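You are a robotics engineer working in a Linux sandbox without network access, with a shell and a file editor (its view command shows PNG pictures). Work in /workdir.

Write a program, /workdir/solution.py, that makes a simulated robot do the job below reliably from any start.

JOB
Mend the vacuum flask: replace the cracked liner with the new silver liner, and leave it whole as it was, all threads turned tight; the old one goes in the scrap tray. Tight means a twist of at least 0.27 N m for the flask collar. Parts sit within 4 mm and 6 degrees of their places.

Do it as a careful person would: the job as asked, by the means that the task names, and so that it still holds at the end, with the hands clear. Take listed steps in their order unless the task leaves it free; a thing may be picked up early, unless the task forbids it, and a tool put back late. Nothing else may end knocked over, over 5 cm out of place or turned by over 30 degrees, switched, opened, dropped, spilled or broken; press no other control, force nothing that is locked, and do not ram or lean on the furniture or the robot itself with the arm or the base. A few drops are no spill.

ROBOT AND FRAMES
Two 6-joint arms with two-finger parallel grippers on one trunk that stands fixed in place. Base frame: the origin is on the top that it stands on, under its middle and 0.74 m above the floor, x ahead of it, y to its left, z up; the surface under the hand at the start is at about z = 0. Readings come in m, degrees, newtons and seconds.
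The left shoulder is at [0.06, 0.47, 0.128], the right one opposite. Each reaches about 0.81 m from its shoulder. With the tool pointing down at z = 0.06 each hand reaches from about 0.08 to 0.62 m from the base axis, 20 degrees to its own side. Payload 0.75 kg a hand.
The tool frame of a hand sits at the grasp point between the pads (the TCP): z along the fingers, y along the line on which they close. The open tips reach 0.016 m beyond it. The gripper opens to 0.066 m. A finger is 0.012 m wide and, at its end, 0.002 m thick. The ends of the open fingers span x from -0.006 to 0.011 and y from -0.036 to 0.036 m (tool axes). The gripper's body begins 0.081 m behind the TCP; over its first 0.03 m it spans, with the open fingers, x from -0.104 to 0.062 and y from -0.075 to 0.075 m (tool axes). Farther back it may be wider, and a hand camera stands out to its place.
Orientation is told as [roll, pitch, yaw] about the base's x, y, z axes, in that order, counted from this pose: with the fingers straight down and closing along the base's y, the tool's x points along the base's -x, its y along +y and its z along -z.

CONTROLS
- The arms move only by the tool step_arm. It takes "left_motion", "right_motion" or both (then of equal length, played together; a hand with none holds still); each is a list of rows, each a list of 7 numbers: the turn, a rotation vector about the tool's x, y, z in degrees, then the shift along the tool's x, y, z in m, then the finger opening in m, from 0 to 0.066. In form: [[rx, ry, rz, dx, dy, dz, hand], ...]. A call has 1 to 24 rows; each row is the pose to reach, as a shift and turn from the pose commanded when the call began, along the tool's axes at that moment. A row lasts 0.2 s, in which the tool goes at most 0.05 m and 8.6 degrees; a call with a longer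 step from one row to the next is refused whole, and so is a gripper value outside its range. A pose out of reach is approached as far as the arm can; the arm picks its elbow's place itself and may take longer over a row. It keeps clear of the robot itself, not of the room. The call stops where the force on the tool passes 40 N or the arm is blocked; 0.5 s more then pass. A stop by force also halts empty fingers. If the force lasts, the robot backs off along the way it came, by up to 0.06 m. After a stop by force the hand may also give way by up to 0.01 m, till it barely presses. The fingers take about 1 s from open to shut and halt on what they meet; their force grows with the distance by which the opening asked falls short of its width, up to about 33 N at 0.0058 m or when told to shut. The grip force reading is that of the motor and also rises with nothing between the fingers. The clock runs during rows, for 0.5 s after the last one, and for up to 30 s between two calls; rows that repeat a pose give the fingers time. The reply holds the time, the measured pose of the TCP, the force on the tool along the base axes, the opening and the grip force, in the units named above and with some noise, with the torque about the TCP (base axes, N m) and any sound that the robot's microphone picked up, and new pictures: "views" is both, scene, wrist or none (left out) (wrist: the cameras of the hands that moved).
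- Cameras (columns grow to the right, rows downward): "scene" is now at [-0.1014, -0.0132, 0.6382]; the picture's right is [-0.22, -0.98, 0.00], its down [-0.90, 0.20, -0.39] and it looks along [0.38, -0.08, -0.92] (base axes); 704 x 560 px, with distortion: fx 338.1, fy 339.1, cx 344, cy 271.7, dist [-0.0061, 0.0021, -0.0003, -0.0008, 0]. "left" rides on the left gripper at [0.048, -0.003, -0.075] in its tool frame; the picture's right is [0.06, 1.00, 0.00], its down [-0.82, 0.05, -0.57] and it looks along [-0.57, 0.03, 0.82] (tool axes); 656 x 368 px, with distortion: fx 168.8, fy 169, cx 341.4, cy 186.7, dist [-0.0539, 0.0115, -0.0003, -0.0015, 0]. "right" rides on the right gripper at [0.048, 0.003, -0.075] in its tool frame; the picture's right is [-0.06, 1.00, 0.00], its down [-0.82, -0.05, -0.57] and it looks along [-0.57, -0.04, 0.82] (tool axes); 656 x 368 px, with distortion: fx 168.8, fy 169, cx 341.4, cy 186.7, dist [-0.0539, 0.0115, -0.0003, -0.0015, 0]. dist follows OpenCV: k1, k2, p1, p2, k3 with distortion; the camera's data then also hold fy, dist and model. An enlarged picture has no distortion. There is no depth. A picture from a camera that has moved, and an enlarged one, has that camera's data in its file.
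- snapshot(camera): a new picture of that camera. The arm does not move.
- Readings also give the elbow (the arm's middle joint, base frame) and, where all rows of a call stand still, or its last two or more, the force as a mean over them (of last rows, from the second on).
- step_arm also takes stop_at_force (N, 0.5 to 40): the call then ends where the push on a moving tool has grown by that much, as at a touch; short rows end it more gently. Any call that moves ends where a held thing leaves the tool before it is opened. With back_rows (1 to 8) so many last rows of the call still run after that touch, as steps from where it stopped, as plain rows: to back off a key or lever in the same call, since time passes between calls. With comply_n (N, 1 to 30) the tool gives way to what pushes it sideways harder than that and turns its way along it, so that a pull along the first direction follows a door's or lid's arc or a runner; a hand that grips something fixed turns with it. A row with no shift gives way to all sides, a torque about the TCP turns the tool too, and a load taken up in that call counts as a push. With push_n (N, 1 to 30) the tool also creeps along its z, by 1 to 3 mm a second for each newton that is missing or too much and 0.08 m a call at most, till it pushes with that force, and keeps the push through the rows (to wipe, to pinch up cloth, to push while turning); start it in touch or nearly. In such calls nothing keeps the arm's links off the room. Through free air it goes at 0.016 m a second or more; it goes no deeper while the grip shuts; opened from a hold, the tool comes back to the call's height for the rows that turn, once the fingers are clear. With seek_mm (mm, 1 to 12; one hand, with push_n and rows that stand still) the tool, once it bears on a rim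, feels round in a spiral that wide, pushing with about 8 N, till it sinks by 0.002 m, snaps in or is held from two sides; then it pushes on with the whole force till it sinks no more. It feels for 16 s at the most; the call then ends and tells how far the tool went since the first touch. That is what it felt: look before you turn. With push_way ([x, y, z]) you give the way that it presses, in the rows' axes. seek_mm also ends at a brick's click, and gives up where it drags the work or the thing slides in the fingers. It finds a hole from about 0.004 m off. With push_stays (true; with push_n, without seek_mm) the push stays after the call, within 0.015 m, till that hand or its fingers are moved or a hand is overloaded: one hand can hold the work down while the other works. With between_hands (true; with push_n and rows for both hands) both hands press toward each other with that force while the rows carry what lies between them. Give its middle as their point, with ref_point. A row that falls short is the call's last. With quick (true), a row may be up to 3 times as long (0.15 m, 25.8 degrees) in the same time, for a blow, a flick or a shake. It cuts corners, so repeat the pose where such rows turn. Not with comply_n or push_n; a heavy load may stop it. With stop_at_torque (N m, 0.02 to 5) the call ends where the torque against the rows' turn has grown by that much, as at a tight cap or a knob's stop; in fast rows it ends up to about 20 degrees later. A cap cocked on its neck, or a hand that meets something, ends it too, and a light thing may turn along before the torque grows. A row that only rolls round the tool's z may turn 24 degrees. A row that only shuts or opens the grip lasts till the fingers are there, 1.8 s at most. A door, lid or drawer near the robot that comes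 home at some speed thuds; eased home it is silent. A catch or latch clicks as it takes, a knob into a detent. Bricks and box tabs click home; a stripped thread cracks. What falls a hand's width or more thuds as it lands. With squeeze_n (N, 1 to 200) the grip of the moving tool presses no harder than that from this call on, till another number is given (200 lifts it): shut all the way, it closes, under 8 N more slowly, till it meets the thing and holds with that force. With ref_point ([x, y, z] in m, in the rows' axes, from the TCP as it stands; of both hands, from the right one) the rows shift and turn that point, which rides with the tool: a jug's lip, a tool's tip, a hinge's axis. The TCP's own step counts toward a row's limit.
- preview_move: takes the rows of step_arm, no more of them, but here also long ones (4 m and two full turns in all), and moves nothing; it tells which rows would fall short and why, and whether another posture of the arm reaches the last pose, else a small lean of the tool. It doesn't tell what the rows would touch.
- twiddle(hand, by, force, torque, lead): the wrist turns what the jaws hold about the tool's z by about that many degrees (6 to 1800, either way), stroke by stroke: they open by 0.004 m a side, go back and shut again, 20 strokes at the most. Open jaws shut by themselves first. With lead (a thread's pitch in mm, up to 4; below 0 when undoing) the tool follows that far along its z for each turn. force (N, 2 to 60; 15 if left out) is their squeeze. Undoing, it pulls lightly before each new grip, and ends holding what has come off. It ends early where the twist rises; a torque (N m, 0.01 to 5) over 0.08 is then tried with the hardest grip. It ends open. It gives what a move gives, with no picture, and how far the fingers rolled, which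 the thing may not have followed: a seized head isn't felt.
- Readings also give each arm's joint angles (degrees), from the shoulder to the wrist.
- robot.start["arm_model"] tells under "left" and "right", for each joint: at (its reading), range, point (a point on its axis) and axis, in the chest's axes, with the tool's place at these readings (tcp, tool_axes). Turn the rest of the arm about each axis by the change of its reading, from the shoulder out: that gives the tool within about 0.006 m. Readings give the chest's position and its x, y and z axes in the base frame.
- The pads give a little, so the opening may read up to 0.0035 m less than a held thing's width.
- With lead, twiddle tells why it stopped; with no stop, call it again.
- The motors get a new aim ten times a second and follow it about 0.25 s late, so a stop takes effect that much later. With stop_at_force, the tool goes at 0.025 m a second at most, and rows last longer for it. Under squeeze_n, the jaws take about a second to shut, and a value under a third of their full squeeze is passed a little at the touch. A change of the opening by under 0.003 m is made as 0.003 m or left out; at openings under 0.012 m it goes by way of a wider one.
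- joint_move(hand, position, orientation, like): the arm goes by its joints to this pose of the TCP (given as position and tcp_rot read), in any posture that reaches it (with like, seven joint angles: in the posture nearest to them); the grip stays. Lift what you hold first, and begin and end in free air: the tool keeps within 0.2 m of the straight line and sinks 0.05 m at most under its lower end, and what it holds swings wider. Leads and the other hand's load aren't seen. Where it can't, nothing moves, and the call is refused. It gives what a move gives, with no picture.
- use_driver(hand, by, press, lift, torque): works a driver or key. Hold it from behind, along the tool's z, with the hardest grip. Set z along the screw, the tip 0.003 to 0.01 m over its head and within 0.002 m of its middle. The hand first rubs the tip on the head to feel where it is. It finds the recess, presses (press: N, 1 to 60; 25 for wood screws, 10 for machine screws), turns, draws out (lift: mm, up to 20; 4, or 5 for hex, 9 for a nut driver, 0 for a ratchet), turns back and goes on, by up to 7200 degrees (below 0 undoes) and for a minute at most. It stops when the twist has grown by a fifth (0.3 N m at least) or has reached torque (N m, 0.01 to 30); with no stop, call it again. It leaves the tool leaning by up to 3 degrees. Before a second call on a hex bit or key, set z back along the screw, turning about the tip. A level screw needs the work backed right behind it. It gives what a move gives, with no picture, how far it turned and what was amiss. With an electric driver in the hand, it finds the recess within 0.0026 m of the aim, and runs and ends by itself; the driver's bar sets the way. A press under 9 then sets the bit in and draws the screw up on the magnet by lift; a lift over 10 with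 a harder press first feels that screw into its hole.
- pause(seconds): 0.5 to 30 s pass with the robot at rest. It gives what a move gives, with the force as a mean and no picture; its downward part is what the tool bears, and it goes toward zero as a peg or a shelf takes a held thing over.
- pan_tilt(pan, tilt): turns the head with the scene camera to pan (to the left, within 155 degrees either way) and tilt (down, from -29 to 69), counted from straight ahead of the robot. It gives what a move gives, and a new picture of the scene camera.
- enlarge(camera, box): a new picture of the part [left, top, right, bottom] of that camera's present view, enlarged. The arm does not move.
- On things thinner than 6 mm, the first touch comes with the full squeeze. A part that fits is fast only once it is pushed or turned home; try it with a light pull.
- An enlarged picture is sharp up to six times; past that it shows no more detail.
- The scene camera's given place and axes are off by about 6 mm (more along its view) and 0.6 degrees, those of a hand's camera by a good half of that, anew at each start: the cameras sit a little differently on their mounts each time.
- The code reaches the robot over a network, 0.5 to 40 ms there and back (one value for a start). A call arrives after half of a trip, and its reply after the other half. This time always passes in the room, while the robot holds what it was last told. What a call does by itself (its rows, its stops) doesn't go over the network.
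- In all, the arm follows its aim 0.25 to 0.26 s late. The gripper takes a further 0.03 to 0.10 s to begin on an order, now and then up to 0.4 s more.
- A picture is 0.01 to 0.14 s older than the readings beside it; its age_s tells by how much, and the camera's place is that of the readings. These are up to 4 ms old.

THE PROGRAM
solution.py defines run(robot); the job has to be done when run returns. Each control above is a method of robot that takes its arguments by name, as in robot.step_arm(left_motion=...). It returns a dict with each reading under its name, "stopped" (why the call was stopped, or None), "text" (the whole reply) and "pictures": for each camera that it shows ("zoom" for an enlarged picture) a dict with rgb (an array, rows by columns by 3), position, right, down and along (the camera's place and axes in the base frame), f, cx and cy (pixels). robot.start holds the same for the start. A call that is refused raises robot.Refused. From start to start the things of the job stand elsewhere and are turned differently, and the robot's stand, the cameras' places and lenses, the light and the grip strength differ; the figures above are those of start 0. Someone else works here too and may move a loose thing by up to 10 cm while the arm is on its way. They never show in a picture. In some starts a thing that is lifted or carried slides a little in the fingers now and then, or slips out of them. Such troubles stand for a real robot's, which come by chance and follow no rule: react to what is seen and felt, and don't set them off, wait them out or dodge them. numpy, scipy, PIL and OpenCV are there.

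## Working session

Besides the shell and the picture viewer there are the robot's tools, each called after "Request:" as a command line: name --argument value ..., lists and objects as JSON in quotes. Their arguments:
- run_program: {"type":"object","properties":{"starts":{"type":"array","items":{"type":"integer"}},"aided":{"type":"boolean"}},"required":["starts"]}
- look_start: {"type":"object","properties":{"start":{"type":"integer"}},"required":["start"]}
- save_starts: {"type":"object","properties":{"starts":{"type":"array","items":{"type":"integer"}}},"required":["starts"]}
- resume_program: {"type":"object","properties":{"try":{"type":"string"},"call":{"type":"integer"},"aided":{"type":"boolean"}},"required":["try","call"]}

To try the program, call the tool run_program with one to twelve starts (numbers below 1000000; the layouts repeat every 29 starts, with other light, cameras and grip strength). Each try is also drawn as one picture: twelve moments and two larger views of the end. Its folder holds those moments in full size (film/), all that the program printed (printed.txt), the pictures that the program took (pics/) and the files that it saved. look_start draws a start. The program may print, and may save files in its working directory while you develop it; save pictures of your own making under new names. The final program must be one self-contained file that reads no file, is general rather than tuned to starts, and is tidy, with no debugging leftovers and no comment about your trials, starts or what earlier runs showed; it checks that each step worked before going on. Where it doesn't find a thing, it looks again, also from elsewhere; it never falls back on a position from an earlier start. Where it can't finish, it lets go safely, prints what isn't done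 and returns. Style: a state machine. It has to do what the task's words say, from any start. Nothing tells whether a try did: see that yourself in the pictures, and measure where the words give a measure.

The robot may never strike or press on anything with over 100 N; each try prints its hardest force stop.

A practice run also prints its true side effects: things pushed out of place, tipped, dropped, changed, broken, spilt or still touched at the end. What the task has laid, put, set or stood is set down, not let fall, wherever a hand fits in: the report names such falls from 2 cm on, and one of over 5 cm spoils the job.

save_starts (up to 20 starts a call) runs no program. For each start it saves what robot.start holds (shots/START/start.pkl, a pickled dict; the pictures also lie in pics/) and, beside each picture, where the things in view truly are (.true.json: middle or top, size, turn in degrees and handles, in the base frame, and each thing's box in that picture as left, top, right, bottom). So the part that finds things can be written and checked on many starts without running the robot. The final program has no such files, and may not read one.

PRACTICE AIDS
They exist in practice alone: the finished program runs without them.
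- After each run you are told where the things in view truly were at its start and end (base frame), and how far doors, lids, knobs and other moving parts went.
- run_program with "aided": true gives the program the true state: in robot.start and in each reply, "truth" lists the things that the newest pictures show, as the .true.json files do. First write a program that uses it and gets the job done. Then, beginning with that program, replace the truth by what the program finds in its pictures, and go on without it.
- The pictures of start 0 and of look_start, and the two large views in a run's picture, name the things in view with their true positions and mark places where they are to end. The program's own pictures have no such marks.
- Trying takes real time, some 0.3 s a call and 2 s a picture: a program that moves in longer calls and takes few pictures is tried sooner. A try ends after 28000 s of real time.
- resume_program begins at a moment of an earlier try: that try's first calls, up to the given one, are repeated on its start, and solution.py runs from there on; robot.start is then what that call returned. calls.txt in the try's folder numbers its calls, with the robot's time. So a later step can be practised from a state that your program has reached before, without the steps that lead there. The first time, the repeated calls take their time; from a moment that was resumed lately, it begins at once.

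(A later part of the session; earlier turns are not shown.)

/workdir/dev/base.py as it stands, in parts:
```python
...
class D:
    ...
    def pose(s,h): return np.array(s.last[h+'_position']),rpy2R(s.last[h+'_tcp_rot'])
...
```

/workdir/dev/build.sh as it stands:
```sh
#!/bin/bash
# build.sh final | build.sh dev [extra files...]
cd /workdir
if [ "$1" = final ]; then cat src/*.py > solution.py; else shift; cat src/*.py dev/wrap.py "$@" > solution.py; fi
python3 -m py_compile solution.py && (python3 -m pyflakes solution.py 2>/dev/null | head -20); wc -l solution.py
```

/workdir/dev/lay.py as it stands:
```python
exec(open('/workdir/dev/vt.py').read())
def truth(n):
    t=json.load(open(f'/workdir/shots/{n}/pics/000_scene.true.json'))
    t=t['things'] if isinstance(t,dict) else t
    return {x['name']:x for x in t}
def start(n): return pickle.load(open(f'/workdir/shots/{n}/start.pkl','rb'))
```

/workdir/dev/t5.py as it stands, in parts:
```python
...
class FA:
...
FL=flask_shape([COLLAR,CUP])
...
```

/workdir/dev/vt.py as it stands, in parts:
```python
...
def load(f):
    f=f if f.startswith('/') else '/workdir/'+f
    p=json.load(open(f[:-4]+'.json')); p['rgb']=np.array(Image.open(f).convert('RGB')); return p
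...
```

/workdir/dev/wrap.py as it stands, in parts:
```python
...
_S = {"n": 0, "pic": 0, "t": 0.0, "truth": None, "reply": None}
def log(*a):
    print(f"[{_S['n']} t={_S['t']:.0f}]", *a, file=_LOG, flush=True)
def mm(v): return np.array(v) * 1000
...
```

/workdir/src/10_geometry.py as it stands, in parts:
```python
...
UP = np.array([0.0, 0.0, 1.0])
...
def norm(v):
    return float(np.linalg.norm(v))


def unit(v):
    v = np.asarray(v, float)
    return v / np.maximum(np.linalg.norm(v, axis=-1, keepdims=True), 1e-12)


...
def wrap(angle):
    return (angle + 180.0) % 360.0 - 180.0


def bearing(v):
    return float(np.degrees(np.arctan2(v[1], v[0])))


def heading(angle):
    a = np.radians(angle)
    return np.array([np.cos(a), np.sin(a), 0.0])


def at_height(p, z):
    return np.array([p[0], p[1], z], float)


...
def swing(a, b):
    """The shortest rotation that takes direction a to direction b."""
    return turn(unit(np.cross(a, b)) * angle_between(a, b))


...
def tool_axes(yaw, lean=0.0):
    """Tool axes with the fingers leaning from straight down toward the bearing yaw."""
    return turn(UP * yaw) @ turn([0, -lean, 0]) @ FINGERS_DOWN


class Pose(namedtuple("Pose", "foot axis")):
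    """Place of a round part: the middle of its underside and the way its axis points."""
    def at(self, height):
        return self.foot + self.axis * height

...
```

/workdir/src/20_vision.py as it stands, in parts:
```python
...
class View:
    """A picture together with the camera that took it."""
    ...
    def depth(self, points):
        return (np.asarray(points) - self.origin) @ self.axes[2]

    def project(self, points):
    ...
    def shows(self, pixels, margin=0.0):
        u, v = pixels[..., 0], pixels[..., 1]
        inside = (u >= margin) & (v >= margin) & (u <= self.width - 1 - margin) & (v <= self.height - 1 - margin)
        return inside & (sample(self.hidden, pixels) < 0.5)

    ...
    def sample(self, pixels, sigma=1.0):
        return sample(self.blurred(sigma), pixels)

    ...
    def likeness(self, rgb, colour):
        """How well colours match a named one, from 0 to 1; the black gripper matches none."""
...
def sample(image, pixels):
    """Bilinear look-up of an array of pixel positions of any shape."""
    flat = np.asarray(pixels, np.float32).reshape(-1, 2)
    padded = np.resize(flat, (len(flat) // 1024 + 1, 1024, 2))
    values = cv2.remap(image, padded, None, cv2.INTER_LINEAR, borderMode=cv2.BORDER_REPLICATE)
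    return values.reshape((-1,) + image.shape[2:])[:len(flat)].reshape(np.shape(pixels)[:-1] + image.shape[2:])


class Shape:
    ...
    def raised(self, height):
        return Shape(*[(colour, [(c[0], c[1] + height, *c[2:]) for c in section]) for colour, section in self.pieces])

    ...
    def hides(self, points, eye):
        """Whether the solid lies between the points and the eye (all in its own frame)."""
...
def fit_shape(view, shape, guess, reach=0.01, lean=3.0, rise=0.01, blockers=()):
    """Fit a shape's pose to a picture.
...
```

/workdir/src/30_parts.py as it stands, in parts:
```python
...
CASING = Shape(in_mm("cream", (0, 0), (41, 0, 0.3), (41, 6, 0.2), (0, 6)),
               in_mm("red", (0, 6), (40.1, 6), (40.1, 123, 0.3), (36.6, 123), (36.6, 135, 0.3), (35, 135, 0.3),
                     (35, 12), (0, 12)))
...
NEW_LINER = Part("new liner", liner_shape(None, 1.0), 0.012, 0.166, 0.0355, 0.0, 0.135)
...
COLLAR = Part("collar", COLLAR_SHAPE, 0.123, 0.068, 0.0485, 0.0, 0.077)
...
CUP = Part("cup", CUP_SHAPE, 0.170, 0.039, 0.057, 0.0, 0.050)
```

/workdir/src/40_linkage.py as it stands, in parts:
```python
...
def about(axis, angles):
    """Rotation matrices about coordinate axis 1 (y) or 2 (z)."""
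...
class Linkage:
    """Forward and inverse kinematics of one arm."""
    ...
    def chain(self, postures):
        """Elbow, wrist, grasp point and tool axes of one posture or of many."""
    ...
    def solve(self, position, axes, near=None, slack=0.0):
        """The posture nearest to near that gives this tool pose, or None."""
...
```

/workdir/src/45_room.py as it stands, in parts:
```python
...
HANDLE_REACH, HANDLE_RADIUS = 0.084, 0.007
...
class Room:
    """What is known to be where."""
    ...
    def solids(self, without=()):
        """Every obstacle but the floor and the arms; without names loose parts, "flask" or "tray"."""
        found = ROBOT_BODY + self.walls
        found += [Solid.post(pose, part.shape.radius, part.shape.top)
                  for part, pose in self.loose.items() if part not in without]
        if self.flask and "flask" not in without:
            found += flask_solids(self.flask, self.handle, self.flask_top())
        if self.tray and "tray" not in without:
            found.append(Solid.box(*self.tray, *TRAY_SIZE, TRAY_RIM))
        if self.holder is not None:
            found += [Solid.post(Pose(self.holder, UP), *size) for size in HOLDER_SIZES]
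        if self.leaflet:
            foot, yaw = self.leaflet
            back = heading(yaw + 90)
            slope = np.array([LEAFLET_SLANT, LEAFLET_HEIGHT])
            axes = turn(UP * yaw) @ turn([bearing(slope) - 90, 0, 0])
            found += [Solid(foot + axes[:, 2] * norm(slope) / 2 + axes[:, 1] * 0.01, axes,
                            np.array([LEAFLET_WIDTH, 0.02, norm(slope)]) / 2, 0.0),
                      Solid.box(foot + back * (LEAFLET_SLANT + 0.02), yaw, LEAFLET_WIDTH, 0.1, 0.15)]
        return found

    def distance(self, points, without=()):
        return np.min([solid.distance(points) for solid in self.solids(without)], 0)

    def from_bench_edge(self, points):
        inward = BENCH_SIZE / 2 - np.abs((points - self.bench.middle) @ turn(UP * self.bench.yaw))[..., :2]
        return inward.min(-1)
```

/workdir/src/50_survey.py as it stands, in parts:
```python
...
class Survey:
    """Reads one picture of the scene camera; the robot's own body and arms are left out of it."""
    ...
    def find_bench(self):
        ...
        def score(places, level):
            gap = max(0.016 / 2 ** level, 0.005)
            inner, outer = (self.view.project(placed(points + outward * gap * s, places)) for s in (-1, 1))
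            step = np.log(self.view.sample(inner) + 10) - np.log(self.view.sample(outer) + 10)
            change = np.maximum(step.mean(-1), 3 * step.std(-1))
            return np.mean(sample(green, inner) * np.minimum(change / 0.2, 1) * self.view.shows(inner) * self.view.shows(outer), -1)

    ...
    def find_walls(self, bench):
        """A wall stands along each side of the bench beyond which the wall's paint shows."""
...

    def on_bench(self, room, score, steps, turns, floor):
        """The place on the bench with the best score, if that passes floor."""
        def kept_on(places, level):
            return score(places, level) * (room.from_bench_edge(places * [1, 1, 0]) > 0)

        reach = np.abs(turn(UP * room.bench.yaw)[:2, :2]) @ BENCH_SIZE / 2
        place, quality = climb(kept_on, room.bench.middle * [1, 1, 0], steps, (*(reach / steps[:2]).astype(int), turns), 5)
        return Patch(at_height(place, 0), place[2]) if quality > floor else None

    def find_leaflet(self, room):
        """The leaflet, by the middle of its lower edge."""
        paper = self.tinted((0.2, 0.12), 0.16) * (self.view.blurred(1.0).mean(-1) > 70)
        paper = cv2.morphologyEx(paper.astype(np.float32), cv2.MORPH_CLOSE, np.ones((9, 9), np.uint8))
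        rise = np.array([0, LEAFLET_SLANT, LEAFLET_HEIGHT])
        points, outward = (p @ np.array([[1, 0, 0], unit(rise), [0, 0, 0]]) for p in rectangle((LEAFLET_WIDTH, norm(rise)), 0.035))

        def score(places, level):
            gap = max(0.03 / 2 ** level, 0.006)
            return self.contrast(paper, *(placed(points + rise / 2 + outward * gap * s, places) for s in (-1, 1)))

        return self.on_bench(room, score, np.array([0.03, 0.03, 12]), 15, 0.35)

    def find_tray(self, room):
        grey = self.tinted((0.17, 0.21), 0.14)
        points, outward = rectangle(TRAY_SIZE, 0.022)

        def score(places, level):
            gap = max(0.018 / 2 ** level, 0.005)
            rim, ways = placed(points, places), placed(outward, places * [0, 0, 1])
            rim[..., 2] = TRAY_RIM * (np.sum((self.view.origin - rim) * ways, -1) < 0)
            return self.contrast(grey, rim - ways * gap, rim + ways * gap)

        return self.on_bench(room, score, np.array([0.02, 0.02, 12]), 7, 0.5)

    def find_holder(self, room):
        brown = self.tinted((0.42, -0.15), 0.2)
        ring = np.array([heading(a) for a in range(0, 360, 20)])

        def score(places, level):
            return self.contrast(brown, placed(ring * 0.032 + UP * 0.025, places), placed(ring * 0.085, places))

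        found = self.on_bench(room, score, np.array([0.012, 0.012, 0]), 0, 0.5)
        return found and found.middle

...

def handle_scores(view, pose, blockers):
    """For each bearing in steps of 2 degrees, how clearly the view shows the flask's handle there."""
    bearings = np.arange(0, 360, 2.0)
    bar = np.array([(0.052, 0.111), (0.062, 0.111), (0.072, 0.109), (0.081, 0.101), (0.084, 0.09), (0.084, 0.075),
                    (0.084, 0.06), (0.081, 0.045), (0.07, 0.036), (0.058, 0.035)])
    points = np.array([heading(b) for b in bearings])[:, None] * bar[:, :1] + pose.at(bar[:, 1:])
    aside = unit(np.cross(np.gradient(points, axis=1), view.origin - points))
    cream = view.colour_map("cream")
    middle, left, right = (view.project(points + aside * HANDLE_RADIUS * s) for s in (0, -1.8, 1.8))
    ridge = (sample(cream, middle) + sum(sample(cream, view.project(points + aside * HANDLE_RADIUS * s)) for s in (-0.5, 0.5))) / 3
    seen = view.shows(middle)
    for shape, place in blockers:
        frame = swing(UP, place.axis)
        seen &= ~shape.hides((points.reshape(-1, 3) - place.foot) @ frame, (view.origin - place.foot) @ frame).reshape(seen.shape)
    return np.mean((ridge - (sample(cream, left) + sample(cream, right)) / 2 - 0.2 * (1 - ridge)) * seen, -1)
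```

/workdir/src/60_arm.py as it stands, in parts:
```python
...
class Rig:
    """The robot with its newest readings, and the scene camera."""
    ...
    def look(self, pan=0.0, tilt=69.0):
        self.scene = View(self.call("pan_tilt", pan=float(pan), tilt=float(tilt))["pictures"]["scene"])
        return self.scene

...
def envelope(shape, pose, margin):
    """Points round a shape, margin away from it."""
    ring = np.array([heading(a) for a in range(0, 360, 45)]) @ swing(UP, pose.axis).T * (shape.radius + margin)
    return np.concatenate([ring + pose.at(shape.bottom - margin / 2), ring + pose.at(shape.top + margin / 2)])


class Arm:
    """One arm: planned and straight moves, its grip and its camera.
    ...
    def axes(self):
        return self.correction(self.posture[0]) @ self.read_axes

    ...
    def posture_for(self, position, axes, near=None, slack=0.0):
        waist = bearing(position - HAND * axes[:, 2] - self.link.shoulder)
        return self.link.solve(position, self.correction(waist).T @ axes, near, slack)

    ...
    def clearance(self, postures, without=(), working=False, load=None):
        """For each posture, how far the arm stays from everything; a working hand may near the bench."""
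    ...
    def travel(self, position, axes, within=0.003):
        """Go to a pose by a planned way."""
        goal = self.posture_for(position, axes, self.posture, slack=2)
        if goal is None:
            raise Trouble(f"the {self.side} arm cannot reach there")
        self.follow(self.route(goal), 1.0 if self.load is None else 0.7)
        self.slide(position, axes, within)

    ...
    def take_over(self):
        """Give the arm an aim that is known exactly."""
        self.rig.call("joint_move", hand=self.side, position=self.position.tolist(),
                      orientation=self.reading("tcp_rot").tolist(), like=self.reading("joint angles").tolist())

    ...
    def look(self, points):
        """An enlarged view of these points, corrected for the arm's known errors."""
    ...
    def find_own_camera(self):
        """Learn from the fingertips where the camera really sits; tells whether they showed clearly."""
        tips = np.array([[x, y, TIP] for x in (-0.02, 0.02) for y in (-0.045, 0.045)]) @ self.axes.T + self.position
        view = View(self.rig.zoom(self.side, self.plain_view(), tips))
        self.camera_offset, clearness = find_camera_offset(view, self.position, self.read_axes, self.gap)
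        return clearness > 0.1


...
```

View /workdir/dev/a.png

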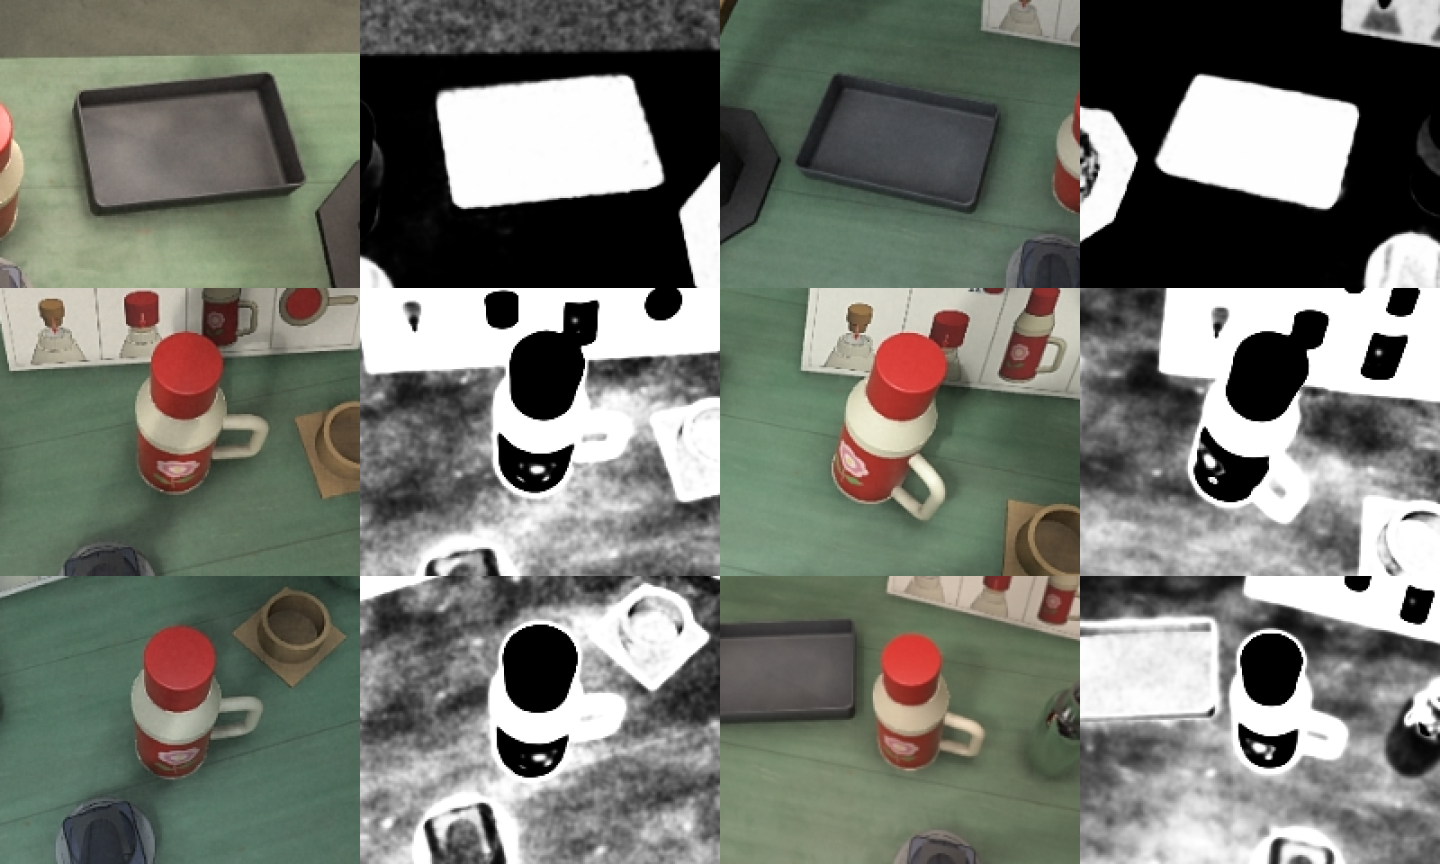

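```bash
cd /workdir && python3 - <<'E'
p='src/50_survey.py'; s=open(p).read()
s=s.replace("return score(places, level) * (room.from_bench_edge(places * [1, 1, 0]) > 0)",
"""spots = places * [1, 1, 0]
            return score(places, level) * (room.from_bench_edge(spots) > 0) * (room.distance(spots + UP * 0.01, without) > 0.03)""")
s=s.replace("def on_bench(self, room, score, steps, turns, floor):","def on_bench(self, room, name, score, steps, turns, floor):")
s=s.replace("UP * 0.01, without) > 0.03)","UP * 0.01, [name]) > 0.03)")
s=s.replace("self.on_bench(room, score, np.array([0.03, 0.03, 12]), 15, 0.35)",'self.on_bench(room, "leaflet", score, np.array([0.03, 0.03, 12]), 15, 0.35)')
s=s.replace("self.on_bench(room, score, np.array([0.02, 0.02, 12]), 7, 0.5)",'self.on_bench(room, "tray", score, np.array([0.015, 0.015, 10]), 9, 0.5)')
s=s.replace("self.on_bench(room, score, np.array([0.012, 0.012, 0]), 0, 0.5)",'self.on_bench(room, "holder", score, np.array([0.012, 0.012, 0]), 0, 0.5)')
old=s[s.index("def handle_scores"):]
new='''def find_handle(view, pose, blockers):
    """The bearing at which the flask's handle shows best as a pale ridge, and how clearly it does."""
    bearings = np.arange(0, 360, 1.0)
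    bar = np.array([(0.052, 0.111), (0.062, 0.111), (0.072, 0.109), (0.081, 0.101), (0.084, 0.09), (0.084, 0.075),
                    (0.084, 0.06), (0.081, 0.045), (0.07, 0.036), (0.058, 0.035)])
    points = np.array([heading(b) for b in bearings])[:, None] * bar[:, :1] + pose.at(bar[:, 1:])
    aside = unit(np.cross(np.gradient(points, axis=1), view.origin - points)) * HANDLE_RADIUS
    blur = max(0.0012 * view.f[0] / view.depth(pose.at(0.08)), 0.7)
    left, *inner, right = (view.sample(view.project(points + aside * s), blur) for s in (-1.7, -0.5, 0.5, 1.7))
    ridge = np.log((np.minimum(*inner)[..., 0] + 10) / (np.maximum(left, right)[..., 0] + 10))
    seen = view.shows(view.project(points))
    for shape, place in blockers:
        frame = swing(UP, place.axis)
        seen &= ~shape.hides((points.reshape(-1, 3) - place.foot) @ frame, (view.origin - place.foot) @ frame).reshape(seen.shape)
    scores = np.mean(np.clip(ridge / 0.3, -0.2, 1) * view.likeness(sum(inner) / 2, "cream") * seen, -1)
    scores = ndimage.gaussian_filter1d(scores, 1.5, mode="wrap")
    return float(bearings[np.argmax(scores)]), float(scores.max())
'''
s=s.replace(old,new)
open(p,'w').write(s)
p='src/45_room.py'; s=open(p).read()
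s=s.replace('if self.holder is not None:','if self.holder is not None and "holder" not in without:').replace("        if self.leaflet:\n",'        if self.leaflet and "leaflet" not in without:\n')
s=s.replace('''without names loose parts, "flask" or "tray".''','''without holds loose parts and names of things to leave out.''')
open(p,'w').write(s)
E
cat > dev/t8.py <<'E'
exec(open('/workdir/dev/t5.py').read().split("if __name__")[0])
for n in map(int,sys.argv[1:]):
    st=start(n); T=truth(n); v=View(st['pictures']['scene']); S=Survey(v,[FA(st,'left'),FA(st,'right')]); room=Room(); room.bench=S.find_bench(); room.leaflet=S.find_leaflet(room); tr=S.find_tray(room)
    f=fit_shape(v,FL,Pose(at_height(T['flask collar']['centre'],0),UP),reach=.015,lean=1,rise=.008)
    h,q=find_handle(v,f.pose,[(FL,f.pose)]); t=T['flask casing']['yaw']
    print(n,f"tray {tr and norm((tr.middle-T['scrap']['top'])[:2])*1000:.0f} sup {f.support:.2f} z {f.pose.foot[2]*1000:.0f} err {wrap(h-t):.0f} q {q:.2f} rel {wrap(t-bearing(f.pose.foot-v.origin)):.0f}",flush=True)
E
(python3 dev/t8.py $(seq 0 19) > /tmp/a.txt & python3 dev/t8.py $(seq 29 48) > /tmp/b.txt; wait); paste /tmp/a.txt /tmp/b.txt
```

```text
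0 tray 4 sup 0.66 z -4 err -2 q 0.93 rel -84	29 tray 5 sup 0.66 z -7 err -1 q 0.74 rel -84
1 tray 5 sup 0.68 z -16 err -96 q 0.09 rel 13	30 tray 4 sup 0.71 z -5 err -96 q 0.05 rel 13
2 tray 4 sup 0.61 z -4 err 2 q 0.05 rel -49	31 tray 13 sup 0.63 z -8 err 2 q 0.08 rel -48
3 tray 3 sup 0.67 z 6 err -1 q 0.98 rel -111	32 tray 5 sup 0.72 z 0 err -1 q 0.98 rel -112
4 tray 13 sup 0.66 z -9 err -1 q 0.26 rel -43	33 tray 9 sup 0.67 z 0 err 0 q 0.20 rel -46
5 tray 1 sup 0.65 z 0 err 0 q 0.84 rel -133	34 tray 7 sup 0.60 z -2 err -1 q 0.89 rel -133
6 tray 13 sup 0.64 z -15 err -1 q 0.97 rel -94	35 tray 8 sup 0.65 z -10 err -2 q 0.98 rel -94
7 tray 7 sup 0.66 z 0 err -1 q 0.94 rel -104	36 tray 10 sup 0.67 z -6 err 0 q 0.83 rel -105
8 tray 6 sup 0.67 z -3 err 0 q 0.41 rel -50	37 tray 11 sup 0.66 z -18 err -1 q 0.47 rel -53
9 tray 6 sup 0.69 z -7 err -1 q 0.93 rel -74	38 tray 3 sup 0.68 z -5 err -1 q 0.90 rel -75
10 tray 13 sup 0.66 z -5 err 0 q 0.97 rel -123	39 tray 12 sup 0.65 z -16 err -1 q 0.94 rel -122
11 tray 6 sup 0.67 z -2 err 0 q 0.04 rel -28	40 tray 10 sup 0.67 z -2 err 0 q 0.04 rel -30
12 tray 9 sup 0.65 z -9 err -7 q 0.00 rel -5	41 tray 14 sup 0.61 z -2 err -7 q 0.00 rel -2
13 tray 18 sup 0.64 z -3 err 0 q 0.32 rel -166	42 tray 9 sup 0.63 z -11 err 1 q 0.47 rel -168Traceback (most recent call last):
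  File "/workdir/dev/t8.py", line 6, in <module>
    print(n,f"tray {tr and norm((tr.middle-T['scrap']['top'])[:2])*1000:.0f} sup {f.support:.2f} z {f.pose.foot[2]*1000:.0f} err {wrap(h-t):.0f} q {q:.2f} rel {wrap(t-bearing(f.pose.foot-v.origin)):.0f}",flush=True)
                   ^^^^^^^^^^^^^^^^^^^^^^^^^^^^^^^^^^^^^^^^^^^^^^^^^^^^^^^^^
TypeError: unsupported format string passed to NoneType.__format__
Traceback (most recent call last):
  File "/workdir/dev/t8.py", line 6, in <module>
    print(n,f"tray {tr and norm((tr.middle-T['scrap']['top'])[:2])*1000:.0f} sup {f.support:.2f} z {f.pose.foot[2]*1000:.0f} err {wrap(h-t):.0f} q {q:.2f} rel {wrap(t-bearing(f.pose.foot-v.origin)):.0f}",flush=True)
                   ^^^^^^^^^^^^^^^^^^^^^^^^^^^^^^^^^^^^^^^^^^^^^^^^^^^^^^^^^
TypeError: unsupported format string passed to NoneType.__format__
```

```bash
cd /workdir && cat > /tmp/q.py <<'E'
exec(open('/workdir/dev/t5.py').read().split("if __name__")[0])
_c=climb
def climb(*a):
    r=_c(*a); print(r[0]*[1000,1000,1],r[1]); return r
for n in (12,13,14,17):
    st=start(n); T=truth(n); v=View(st['pictures']['scene']); S=Survey(v,[FA(st,'left'),FA(st,'right')]); room=Room(); room.bench=S.find_bench(); room.leaflet=S.find_leaflet(room); tr=S.find_tray(room); print(T['scrap'],T.get('leaflet'))
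E
python3 /tmp/q.py
```

```text
[ 7.5 12.5  0. ] 0.6468009352684021
[-101.2  -43.8   97.5] 0.4067889780238055
[ 165.  -152.5   83.1] 0.5741274952888489
{'name': 'scrap', 'top': [0.156, -0.151, 0.004], 'size': [0.224, 0.134], 'yaw': 83.0} None
[-45.  -47.5  -1.1] 0.4452505111694336
[ -95.6 -120.6   93.8] 0.5616903789972855
[  34.7 -211.6  -87.5] 0.8922226428985596
{'name': 'scrap', 'top': [0.041, -0.195, 0.004], 'size': [0.224, 0.134], 'yaw': 94.0} None
[-47.5  75.    0. ] 0.4052531123161316
[-135.6   69.4   90.8] 0.42635199228922527
[ 187.8 -228.7   95. ] 0.49505043029785156
{'name': 'scrap', 'top': [0.18, -0.225, 0.004], 'size': [0.224, 0.134], 'yaw': 95.0} None
[250.  -85.    0.4] 0.37987157702445984
[334.4 -58.8 -90.8] 0.6098668498377646
[148.8 213.1 -95. ] 0.4993741810321808
{'name': 'scrap', 'top': [0.145, 0.212, 0.004], 'size': [0.224, 0.134], 'yaw': -94.0} {'name': 'leaflet', 'centre': [0.428, -0.068, 0.133], 'size': [0.42, 0.193, 0.265], 'yaw': -93.0, 'tilt': 0, 'foot_top_z': [0.0, 0.265], 'box': [321, 98, 536, 253]}
```

```bash
cd /workdir && python3 - <<'E'
p='src/50_survey.py'; s=open(p).read()
s=s.replace("gap = max(0.018 / 2 ** level, 0.005)","gap = max(0.018 / 2 ** level, 0.007)").replace("np.array([0.015, 0.015, 10]), 9, 0.5)","np.array([0.015, 0.015, 10]), 9, 0.35)")
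open(p,'w').write(s)
E
cat > dev/p_cal.py <<'E'
def flask_shape(parts):
    sh=CASING
    for p in parts: sh=sh+p.shape.raised(p.seat)
    return sh
def run(robot):
    try: probe(robot)
    except Exception: log(traceback.format_exc()); print("EXC")
def probe(robot):
    rig=Rig(robot); room=Room(); L,R=Arm(rig,"left",room),Arm(rig,"right",room); L.other,R.other=R,L
    T={t['name']:t for t in robot.start['truth']}
    for a in (L,R):
        q=a.posture; a.take_over(); a.aim=q
    for a in (L,R): a.travel(np.array([.28,-.42*a.link.mirror,.34]),tool_axes(0),within=.01)
    v=rig.look(); S=Survey(v,(L,R)); room.bench=S.find_bench(); room.walls=S.find_walls(room.bench); room.leaflet=S.find_leaflet(room); room.tray=S.find_tray(room); room.holder=S.find_holder(room)
    T.update({t['name']:t for t in _S['truth']})
    room.flask=Pose(at_height(T['flask collar']['centre'],0),UP); room.handle=T['flask casing']['yaw']
    room.loose[NEW_LINER]=Pose(at_height(T['new silver liner']['centre'],0),UP)
    FL=flask_shape([COLLAR,CUP]); data=[]; rng=np.random.default_rng(1)
    for a in (R,L):
        log("camera",a.find_own_camera(),mm(a.camera_offset))
        n=0
        for k in range(3000):
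            name,shape,pose=[("flask",FL,room.flask),("liner",NEW_LINER.shape,room.loose[NEW_LINER])][int(rng.random()<.35 and n>3)]
            lean=rng.choice([0,0,0,20,45,60]); axes=tool_axes(rng.uniform(-180,180),lean)
            pos=pose.at(shape.top-lean*.001)-axes[:,2]*rng.uniform(.05,.11)+rng.normal(size=3)*[.01,.01,0]
            q=a.posture_for(pos,axes)
            if q is None or a.clearance(q[None])[0]<.028: continue
            try: a.travel(pos,axes,within=.01)
            except Trouble as e: log("TROUBLE",e); continue
            view=a.look(envelope(shape,pose,.02))
            f=fit_shape(view,shape,pose,reach=.03,lean=5,rise=.015)
            data.append(dict(side=a.side,name=name,q=a.posture,p=a.position,R=a.read_axes,ways=a.ways.copy(),foot=f.pose.foot,axis=f.pose.axis,sup=f.support,true=pose.foot,top=shape.top,cam=view.origin))
            pickle.dump(data,open("cal.pkl","wb")); n+=1
            if n>=(26 if a is R else 14): break
        a.travel(np.array([.28,-.42*a.link.mirror,.34]),tool_axes(0),within=.01)
E
dev/build.sh dev dev/p_cal.py
```

```text
1279 solution.py
```

Request:
run_program --starts '[4,9,11]' --aided true

```text
start 4: the program ran to its end; ended at 229 s after 95 calls; force stops 0; side effects: none; picture: runs/033_start4/film.png
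truly, at the start (base frame, m): flask casing middle [0.229, -0.088, 0.068], turned -58.0 degrees; new silver liner middle [0.328, -0.229, 0.088], turned -3.0 degrees; flask collar middle [0.215, -0.067, 0.157], turned -58.0 degrees; flask cup middle [0.215, -0.067, 0.194], turned -58.0 degrees; scrap top [0.187, 0.226, 0.004], turned -58.0 degrees; scrap tray middle [0.187, 0.226, 0.02], turned -58.0 degrees; leaflet middle [0.498, -0.021, 0.133], turned -85.0 degrees; liner holder middle [0.202, -0.3, 0.02], turned -90.0 degrees
truly, at the end (base frame, m): flask casing middle [0.229, -0.088, 0.068], turned -58.0 degrees; new silver liner middle [0.328, -0.229, 0.088], turned -3.0 degrees; flask collar middle [0.215, -0.067, 0.157], turned -58.0 degrees; flask cup middle [0.215, -0.067, 0.194], turned -58.0 degrees; scrap top [0.187, 0.226, 0.004], turned -58.0 degrees; liner holder middle [0.202, -0.3, 0.02], turned -90.0 degrees; scrap tray middle [0.187, 0.226, 0.02], turned -58.0 degrees

start 9: the program ran to its end; ended at 211 s after 93 calls; force stops 0; side effects: none; picture: runs/033_start9/film.png
truly, at the start (base frame, m): flask casing middle [0.196, -0.123, 0.068], turned -92.0 degrees; new silver liner middle [0.027, -0.218, 0.088], turned 73.0 degrees; flask collar middle [0.197, -0.098, 0.157], turned -92.0 degrees; flask cup middle [0.197, -0.098, 0.194], turned -92.0 degrees; scrap top [0.033, 0.193, 0.004], turned -92.0 degrees; liner holder middle [0.152, -0.3, 0.02], turned -90.0 degrees; leaflet middle [0.402, -0.03, 0.133], turned -79.0 degrees
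truly, at the end (base frame, m): flask casing middle [0.196, -0.123, 0.068], turned -92.0 degrees; new silver liner middle [0.027, -0.218, 0.088], turned 73.0 degrees; flask collar middle [0.197, -0.098, 0.157], turned -92.0 degrees; flask cup middle [0.197, -0.098, 0.194], turned -92.0 degrees; scrap top [0.033, 0.193, 0.004], turned -92.0 degrees; liner holder middle [0.152, -0.3, 0.02], turned -90.0 degrees

start 11: the program ran to its end; ended at 228 s after 96 calls; force stops 0; side effects: none; picture: runs/033_start11/film.png
truly, at the start (base frame, m): flask casing middle [0.156, -0.098, 0.068], turned -46.0 degrees; new silver liner middle [0.269, -0.33, 0.088], turned -88.0 degrees; flask collar middle [0.138, -0.08, 0.157], turned -46.0 degrees; flask cup middle [0.138, -0.08, 0.194], turned -46.0 degrees; scrap top [0.158, 0.133, 0.004], turned -96.0 degrees; liner holder middle [0.202, -0.25, 0.02], turned -90.0 degrees; leaflet middle [0.381, -0.004, 0.133], turned -88.0 degrees
truly, at the end (base frame, m): flask casing middle [0.156, -0.098, 0.068], turned -46.0 degrees; new silver liner middle [0.269, -0.33, 0.088], turned -88.0 degrees; flask collar middle [0.138, -0.08, 0.157], turned -46.0 degrees; flask cup middle [0.138, -0.08, 0.194], turned -46.0 degrees; scrap top [0.158, 0.133, 0.004], turned -96.0 degrees; liner holder middle [0.202, -0.25, 0.02], turned -90.0 degrees
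```

```bash
cd /workdir; grep -h -E "TROUBLE|REFUSED|camera|Traceback" runs/033_*/log.txt | head; cat > dev/cal2.py <<'E'
exec(open('/workdir/dev/vt.py').read())
def jac(link,q):
    """axes and points of the six joints"""
    e,w,p,R=link.chain(q); Z=about(2,q[0]); F=Z@about(1,q[1]+q[2]); G=F@about(2,q[3])
    ax=np.array([UP,Z[:,1],Z[:,1],F[:,2],G[:,1],R[:,2]]); pt=np.array([link.shoulder,link.shoulder,e,w,w,w]); return ax,pt,(e,w,p)
def design(d,model):
    link=Linkage(d['side']); ax,pt,(e,w,p)=jac(link,d['q']); c=d['foot']+d['axis']*(d['top']-.03)
    cols=[np.r_[np.cross(a,c-o),a[:2]*.1] for a,o in zip(ax,pt)]
    g=lambda i,com: np.cross(com-pt[i],-UP)@ax[i]
    h=w+(p-w)*.5
    if 'g' in model: cols+=[cols[1]*g(1,h)/.4,cols[2]*g(2,h)/.3,cols[4]*g(4,h)/.1,cols[3]*g(3,h)/.1]
    if 'c' in model: cols+=[np.r_[np.cross(a,c-p),a[:2]*.1]*.3 for a in d['R'].T[:2]]
    if 'w' in model: cols+=[cols[i]*d['ways'][i] for i in range(6)]
    if 'b' in model: cols+=[np.r_[a,0,0]*.1 for a in np.eye(3)]
    if 's' in model: cols+=[cols[i]*f(np.radians(d['q'][i])) for i in range(6) for f in (np.sin,np.cos)]
    y=np.r_[d['true']+UP*(d['top']-.03)-c,-np.cross(UP,d['axis'])[:2]*.1]
    return np.array(cols).T,y
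for f in sys.argv[1:]:
    D=pickle.load(open(f+'/cal.pkl','rb'))
    for side in ('right','left'):
        E=[d for d in D if d['side']==side and d['sup']>.5]
        if not E: continue
        print(f,side,len(E),'of',sum(d['side']==side for d in D))
        for model in ('-','','g','gc','gcw','gcb','gcs'):
            A,y=(np.array(x) for x in zip(*[design(d,model) for d in E])); n=A.shape[-1]
            if model=='-': r=y; x=np.zeros(1)
            else:
                W=np.ones(len(E))
                for it in range(4):
                    x=np.linalg.solve(np.einsum('n,nij,nik->jk',W,A,A)+np.eye(n)*(.0005/.035)**2,np.einsum('n,nij,ni->j',W,A,y)); r=y-A@x
                    W=1/(1+(np.linalg.norm(r,axis=1)/.003)**2)
            m=np.median(np.abs(r),0)*1.48
            print(f'  {model:4s} mm {m[:3]*1000} deg {np.degrees(m[3:]*10)}',np.degrees(x) if model in('g','gcw') else '')
E
python3 dev/cal2.py runs/033_start{4,9,11}
```

```text
[6 t=6] camera True [ 1.3 -1.   1.6]
[67 t=159] camera True [2.3 1.6 0.8]
[6 t=8] camera True [-1.   2.7  1.2]
[65 t=151] camera True [-2.9  2.4  0.6]
[6 t=6] camera True [ 1.1 -3.  -2.5]
[64 t=140] camera True [-3.  -0.4 -0.8]
runs/033_start4 right 26 of 26
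  -    mm [9.  9.1 1.3] deg [2.7 1.4] 
       mm [0.5 0.8 0.3] deg [0.3 0.3] 
  g    mm [0.5 0.7 0.3] deg [0.4 0.3] [-0.  -1.1  0.5  1.5 -1.3  4.2  0.4  0.4 -0.2  0.6]
  gc   mm [0.3 0.5 0.4] deg [0.2 0.3] 
  gcw  mm [0.6 0.5 0.3] deg [0.1 0.2] [-0.1 -1.2  0.2  1.6 -1.3  4.2  0.5  0.7 -0.2  0.7 -0.2 -0.8  0.1  0.   0.   0.   0.  -0.2]
  gcb  mm [0.3 0.4 0.3] deg [0.2 0.1] 
  gcs  mm [0.4 0.3 0.4] deg [0.1 0.2] 
runs/033_start4 left 14 of 14
  -    mm [ 6.4 12.   4.2] deg [3.6 2.9] 
       mm [0.3 0.5 0.9] deg [0.3 0.1] 
  g    mm [0.2 0.3 0.3] deg [0.3 0.1] [ 0.1  0.7 -1.6  1.1  1.9  4.1 -0.2  0.8  0.   0.2]
  gc   mm [0.2 0.2 0.3] deg [0.3 0.1] 
  gcw  mm [0.3 0.5 0.2] deg [0.2 0. ] [ 0.1  0.5 -1.6  1.   1.9  4.2 -0.1  0.9 -0.   0.1  0.2  0.6 -0.   0.   0.  -0.  -0.  -0.1]
  gcb  mm [0.3 0.2 0.2] deg [0.2 0.1] 
  gcs  mm [0.3 0.3 0.1] deg [0.2 0.1] 
runs/033_start9 right 26 of 26
  -    mm [1.1 5.4 2.4] deg [1.1 0.5] 
       mm [0.8 0.9 0.5] deg [0.1 0.2] 
  g    mm [0.8 0.8 0.2] deg [0.1 0.2] [ 0.4  0.4 -0.1 -0.1 -0.6  2.3 -0.5 -0.1  0.7  0.1]
  gc   mm [0.4 0.8 0.2] deg [0.2 0.2] 
  gcw  mm [0.4 0.6 0.2] deg [0.2 0.1] [ 0.4  0.3 -0.1 -0.2 -0.6  2.3 -0.5  0.1  0.4 -0.1  0.3  0.9  0.  -0.  -0.   0.   0.  -0. ]
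  gcb  mm [0.2 0.2 0.2] deg [0.1 0.2] 
  gcs  mm [0.2 0.3 0.3] deg [0.1 0.1] 
runs/033_start9 left 14 of 14
  -    mm [8.7 5.6 8.3] deg [2.2 8.1] 
       mm [0.9 0.5 0.7] deg [0.6 0.2] 
  g    mm [0.4 0.6 0.6] deg [0.6 0.2] [-1.3  1.2 -1.6  3.5 -0.9  3.6 -0.5  1.1  0.1  0.3]
  gc   mm [0.5 0.5 0.4] deg [0.3 0.2] 
  gcw  mm [0.3 0.5 0.5] deg [0.3 0.1] [-1.3  0.9 -1.7  3.4 -0.9  3.8 -0.3  1.2 -0.1 -0.1  0.8  1.3 -0.  -0.  -0.  -0.2 -0.  -0.2]
  gcb  mm [0.4 0.4 0.3] deg [0.2 0.1] 
  gcs  mm [0.4 0.2 0.2] deg [0.3 0.2] 
runs/033_start11 right 26 of 26
  -    mm [ 2.2 11.8  1.1] deg [1.3 2.5] 
       mm [0.7 0.9 0.3] deg [0.1 0.3] 
  g    mm [0.6 0.9 0.4] deg [0.2 0.2] [ 1.4 -0.7 -2.2 -1.2 -1.3 -1.2  0.8  2.4 -1.   0.4]
  gc   mm [0.4 0.8 0.4] deg [0.1 0.2] 
  gcw  mm [0.6 0.6 0.4] deg [0.1 0.3] [ 1.4 -0.7 -2.3 -1.2 -1.3 -1.1  0.8  2.3 -1.2  0.6  0.3 -0.4 -0.   0.1  0.2  0.   0.1 -0. ]
  gcb  mm [0.2 0.3 0.3] deg [0.1 0.2] 
  gcs  mm [0.4 0.6 0.3] deg [0.2 0.2] 
runs/033_start11 left 14 of 14
  -    mm [ 1.9 15.8  4.1] deg [2.6 3.6] 
       mm [0.2 0.6 0.2] deg [0.6 0.1] 
  g    mm [0.3 0.7 0.2] deg [0.6 0.1] [ 1.1 -0.6  0.5 -1.8  1.8 -1.1  0.   0.   0.5  0.2]
  gc   mm [0.3 0.6 0.2] deg [0.3 0.1] 
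  gcw  mm [0.4 0.6 0.1] deg [0.3 0.1] [ 1.1 -0.6  0.7 -1.7  1.6 -1.   0.  -0.1  0.4 -0.1  0.6  1.2  0.  -0.  -0.   0.  -0.  -0.1]
  gcb  mm [0.3 0.3 0.1] deg [0.2 0.1] 
  gcs  mm [0.2 0.6 0.2] deg [0.2 0.1] 
```

```bash
cd /workdir
cat > dev/cal3.py <<'E'
exec(open('/workdir/dev/vt.py').read())
from scipy.optimize import least_squares
def true_post(q,x):
    a=np.radians(q[...,1]); b=np.radians(q[...,1]+q[...,2]); out=q+x[:6]
    if len(x)>6:
        out[...,1]+=x[6]*(np.sin(a)+np.sin(b))/1.4; out[...,2]+=x[7]*np.sin(b)
    return out
def where(link,E,x):
    _,_,p,R=link.chain(true_post(np.array([d['q'] for d in E]),x))
    return p+np.einsum('nij,nj->ni',R,np.array([d['lp'] for d in E])),np.einsum('nij,nj->ni',R,np.array([d['la'] for d in E]))
rng=np.random.default_rng(0); sets=[]
for f in sys.argv[1:]:
    D=pickle.load(open(f+'/cal.pkl','rb'))
    for d in D:
        d['h']=d['top']-.03; d['lp']=(d['foot']+d['axis']*d['h']-d['p'])@d['R']; d['la']=d['axis']@d['R']
    sets+=[[d for d in D if d['side']==s] for s in ('right','left')]
for prior in ([1,1,1.3,2,1.5,3],[1,1,1.3,2,1.5,3,.4,.7]):
  prior=np.array(prior)
  for k in (1,2,3,4,6,8):
    out=[];outl=[]
    for E in sets:
        link=Linkage(E[0]['side']); F=[d for d in E if d['name']=='flask']; Ln=[d for d in E if d['name']!='flask']
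        for rep in range(6):
            idx=rng.permutation(len(F)); tr=[F[i] for i in idx[:k]]; te=[F[i] for i in idx[k:]]
            def res(x):
                p,a=where(link,tr,x)
                return np.r_[((p-p.mean(0))[:,:2]/.0004).ravel(),(p[:,2]-tr[0]['h'])/.0006,(a[:,:2]/.004).ravel(),x/prior]
            x=least_squares(res,0*prior).x; c=where(link,tr,x)[0].mean(0)
            p,a=where(link,te,x); out+=list(np.c_[np.linalg.norm((p-c)[:,:2],axis=1)*1000,np.abs(p[:,2]-c[2])*1000,np.degrees(np.linalg.norm(a[:,:2],axis=1))])
            if Ln:
                p,a=where(link,Ln,x); outl+=list(np.c_[np.linalg.norm((p-Ln[0]['true'])[:,:2],axis=1)*1000,np.abs(p[:,2]-Ln[0]['h'])*1000,np.degrees(np.linalg.norm(a[:,:2],axis=1))])
    print(len(prior),k,'flask xy,z,tilt med',np.median(out,0),'90%',np.percentile(out,90,0),'| liner abs',np.median(outl,0),np.percentile(outl,90,0))
E
python3 dev/cal3.py runs/033_start{4,9,11}; grep -h "fit#" runs/033_start4/log.txt | awk '{print $4, $(NF-1), $NF}' | sort | uniq -c | sort -k2 | awk '{printf "%s %s %s; ", substr($2,1,5),$3,$4}'; sed -n 8,30p runs/033_start4/log.txt | cut -c1-190
```

```text
6 1 flask xy,z,tilt med [1.2 0.4 0.5] 90% [4.  2.2 1.4] | liner abs [5.8 1.2 0.5] [10.5  2.9  3. ]
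6 2 flask xy,z,tilt med [0.7 0.3 0.3] 90% [1.7 1.3 0.7] | liner abs [5.7 1.2 0.3] [9.5 2.4 1.3]
6 3 flask xy,z,tilt med [0.6 0.2 0.2] 90% [1.3 0.9 0.6] | liner abs [4.3 0.8 0.4] [9.8 2.3 1.2]
6 4 flask xy,z,tilt med [0.5 0.3 0.2] 90% [1.2 0.8 0.6] | liner abs [4.2 0.9 0.3] [9.5 2.7 1. ]
6 6 flask xy,z,tilt med [0.5 0.2 0.2] 90% [1.  0.8 0.5] | liner abs [4.3 0.7 0.3] [9.3 2.1 0.7]
6 8 flask xy,z,tilt med [0.5 0.2 0.2] 90% [1.1 0.6 0.5] | liner abs [4.1 0.7 0.3] [9.3 1.6 0.5]
8 1 flask xy,z,tilt med [1.1 0.4 0.4] 90% [4.9 3.1 1.5] | liner abs [6.5 1.3 0.4] [10.4  3.   3.1]
8 2 flask xy,z,tilt med [0.7 0.2 0.3] 90% [2.2 1.1 0.7] | liner abs [4.2 1.  0.3] [9.7 2.7 1.2]
8 3 flask xy,z,tilt med [0.5 0.2 0.3] 90% [1.2 0.9 0.5] | liner abs [3.9 0.8 0.3] [9.7 2.6 0.8]
8 4 flask xy,z,tilt med [0.5 0.2 0.2] 90% [1.2 0.8 0.5] | liner abs [4.6 0.8 0.3] [9.9 2.4 0.6]
8 6 flask xy,z,tilt med [0.5 0.2 0.3] 90% [1.1 0.8 0.5] | liner abs [4.6 0.7 0.3] [9.6 2.2 0.8]
8 8 flask xy,z,tilt med [0.5 0.2 0.3] 90% [1.  0.7 0.5] | liner abs [4.9 0.7 0.3] [9.9 1.6 0.6]
None sup=0.73 sc=0.67; None sup=0.77 sc=0.59; None sup=0.77 sc=0.69; None sup=0.78 sc=0.64; None sup=0.78 sc=0.73; None sup=0.79 sc=0.69; None sup=0.79 sc=0.72; None sup=0.79 sc=0.74; None sup=0.81 sc=0.76; None sup=0.83 sc=0.80; cream sup=0.66 sc=0.63; cream sup=0.76 sc=0.76; cream sup=0.78 sc=0.72; cream sup=0.78 sc=0.73; cream sup=0.79 sc=0.71; cream sup=0.80 sc=0.72; cream sup=0.80 sc=0.74; cream sup=0.81 sc=0.69; cream sup=0.81 sc=0.72; cream sup=0.82 sc=0.75; cream sup=0.82 sc=0.79; cream sup=0.83 sc=0.71; cream sup=0.83 sc=0.75; cream sup=0.84 sc=0.78; cream sup=0.84 sc=0.80; cream sup=0.85 sc=0.75; cream sup=0.85 sc=0.76; cream sup=0.86 sc=0.74; cream sup=0.86 sc=0.77; cream sup=0.88 sc=0.75; cream sup=0.88 sc=0.79; cream sup=0.88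 sc=0.81; cream sup=0.88 sc=0.82; cream sup=0.89 sc=0.78; cream sup=0.90 sc=0.81; cream sup=0.90 sc=0.83; cream sup=0.92 sc=0.84; cream sup=0.94 sc=0.81; cream sup=0.94 sc=0.87; cream sup=0.95 sc=0.79; [9 t=17]   R 11r p=[225.8 -94.  294.5] q=[ 66.3  13.   60.1  -0.1 107.3 145.4] F=[-0.5, 0.2, -4.1] Mz=0.0 gap=66.0/0   
[10 t=17]   fit#2 cream+red+cream+red top=[218.9 -72.8 215.4] d=[ 3.9 -5.8 -1.6] ax=[-1.   1.2] sup=0.94 sc=0.87
[11 t=22]   R 18r p=[220.9 -73.5 323.5] q=[ 67.9  20.1  43.3   0.  116.4  27.2] F=[-3.0, -6.4, -4.4] Mz=-0.03 gap=66.0/0   
[12 t=22]   fit#3 cream+red+cream+red top=[220.  -73.6 215.7] d=[ 5.  -6.6 -1.3] ax=[-0.9  1.9] sup=0.82 sc=0.79
[13 t=27]   R 14r p=[214.9 -75.5 300. ] q=[ 68.6  16.3  54.1  -0.1 109.6 -58.5] F=[5.0, 12.4, 7.5] Mz=0.01 gap=66.0/0   
[14 t=27]   fit#4 cream+red+cream+red top=[220.7 -72.5 216. ] d=[ 5.7 -5.5 -1. ] ax=[-1.4  1.8] sup=0.83 sc=0.71
[15 t=32]   R 13r p=[ 312.8 -227.1  272.4] q=[43.9 -0.9 82.6 -0.1 98.7 -6.2] F=[6.4, 5.7, 4.9] Mz=0.04 gap=66.0/0   
[16 t=32]   fit#5 None top=[ 332.1 -234.5  176.8] d=[ 4.1 -5.5  0.8] ax=[-0.4  2.1] sup=0.79 sc=0.72
[17 t=36]   R 13r p=[214.9 -60.  306.1] q=[ 69.3  20.5  46.4   0.1 112.7  96.8] F=[-4.2, -11.0, -7.4] Mz=-0.01 gap=66.0/0   
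[18 t=36]   fit#6 cream+red+cream+red top=[221.3 -72.1 216.1] d=[ 6.3 -5.1 -0.9] ax=[-0.8  1.5] sup=0.90 sc=0.83
[19 t=40]   R 14r p=[218.5 -82.5 280.6] q=[ 67.7  13.7  61.8   0.2 104.7  10.4] F=[4.3, 11.2, 6.1] Mz=-0.01 gap=66.0/0   
[20 t=40]   fit#7 cream+red+cream+red top=[219.4 -72.  215.5] d=[ 4.4 -5.  -1.5] ax=[-1.   1.9] sup=0.76 sc=0.76
[21 t=44]   R 6r p=[206.9 -58.6 307.8] q=[ 70.4  20.5  46.1  -0.1 113.2 -10.8] F=[-3.8, -11.0, -8.6] Mz=-0.05 gap=66.0/0   
[22 t=44]   fit#8 cream+red+cream+red top=[221.7 -71.9 216.6] d=[ 6.7 -4.9 -0.4] ax=[-1.3  1.9] sup=0.83 sc=0.75
[23 t=48]   R 11r p=[200.2 -48.8 277.3] q=[ 71.6  19.8  53.4   0.1 107.1  55.4] F=[1.7, 3.1, 0.1] Mz=0.0 gap=66.0/0   
[24 t=48]   fit#9 cream+red+cream+red top=[222.5 -70.5 217. ] d=[ 7.5 -3.5  0. ] ax=[-0.9  1.7] sup=0.88 sc=0.75
[25 t=53]   R 16r p=[ 337.8 -229.2  272.4] q=[ 40.9   2.4  78.6   0.1  99.2 128. ] F=[7.6, 7.1, 3.8] Mz=-0.01 gap=66.0/0   
[26 t=53]   fit#10 None top=[ 331.7 -235.7  175.8] d=[ 3.7 -6.7 -0.2] ax=[0.  1.9] sup=0.81 sc=0.76
[27 t=57]   R 12r p=[229.6 -81.8 305.3] q=[ 66.3  16.4  52.8   0.3 110.4  82.5] F=[-3.5, -10.4, -8.1] Mz=-0.06 gap=66.0/0   
[28 t=57]   fit#11 cream+red+cream+red top=[219.5 -73.5 215.4] d=[ 4.5 -6.5 -1.6] ax=[-0.7  1.7] sup=0.92 sc=0.84
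[29 t=62]   R 14r p=[ 193.1 -103.1  268.2] q=[70.5 -6.6 92.1 -0.9 75.   2.3] F=[3.0, 7.8, 3.8] Mz=-0.04 gap=66.0/0   
[30 t=62]   fit#12 cream+red+cream+red top=[219.9 -69.3 215.2] d=[ 4.9 -2.3 -1.8] ax=[-2.6  2.5] sup=0.66 sc=0.63
[31 t=67]   R 17r p=[ 327.4 -221.5  287.3] q=[ 42.8   1.9  76.4   0.3 101.2  82.3] F=[-6.2, -6.0, -5.8] Mz=-0.02 gap=66.0/0   
```

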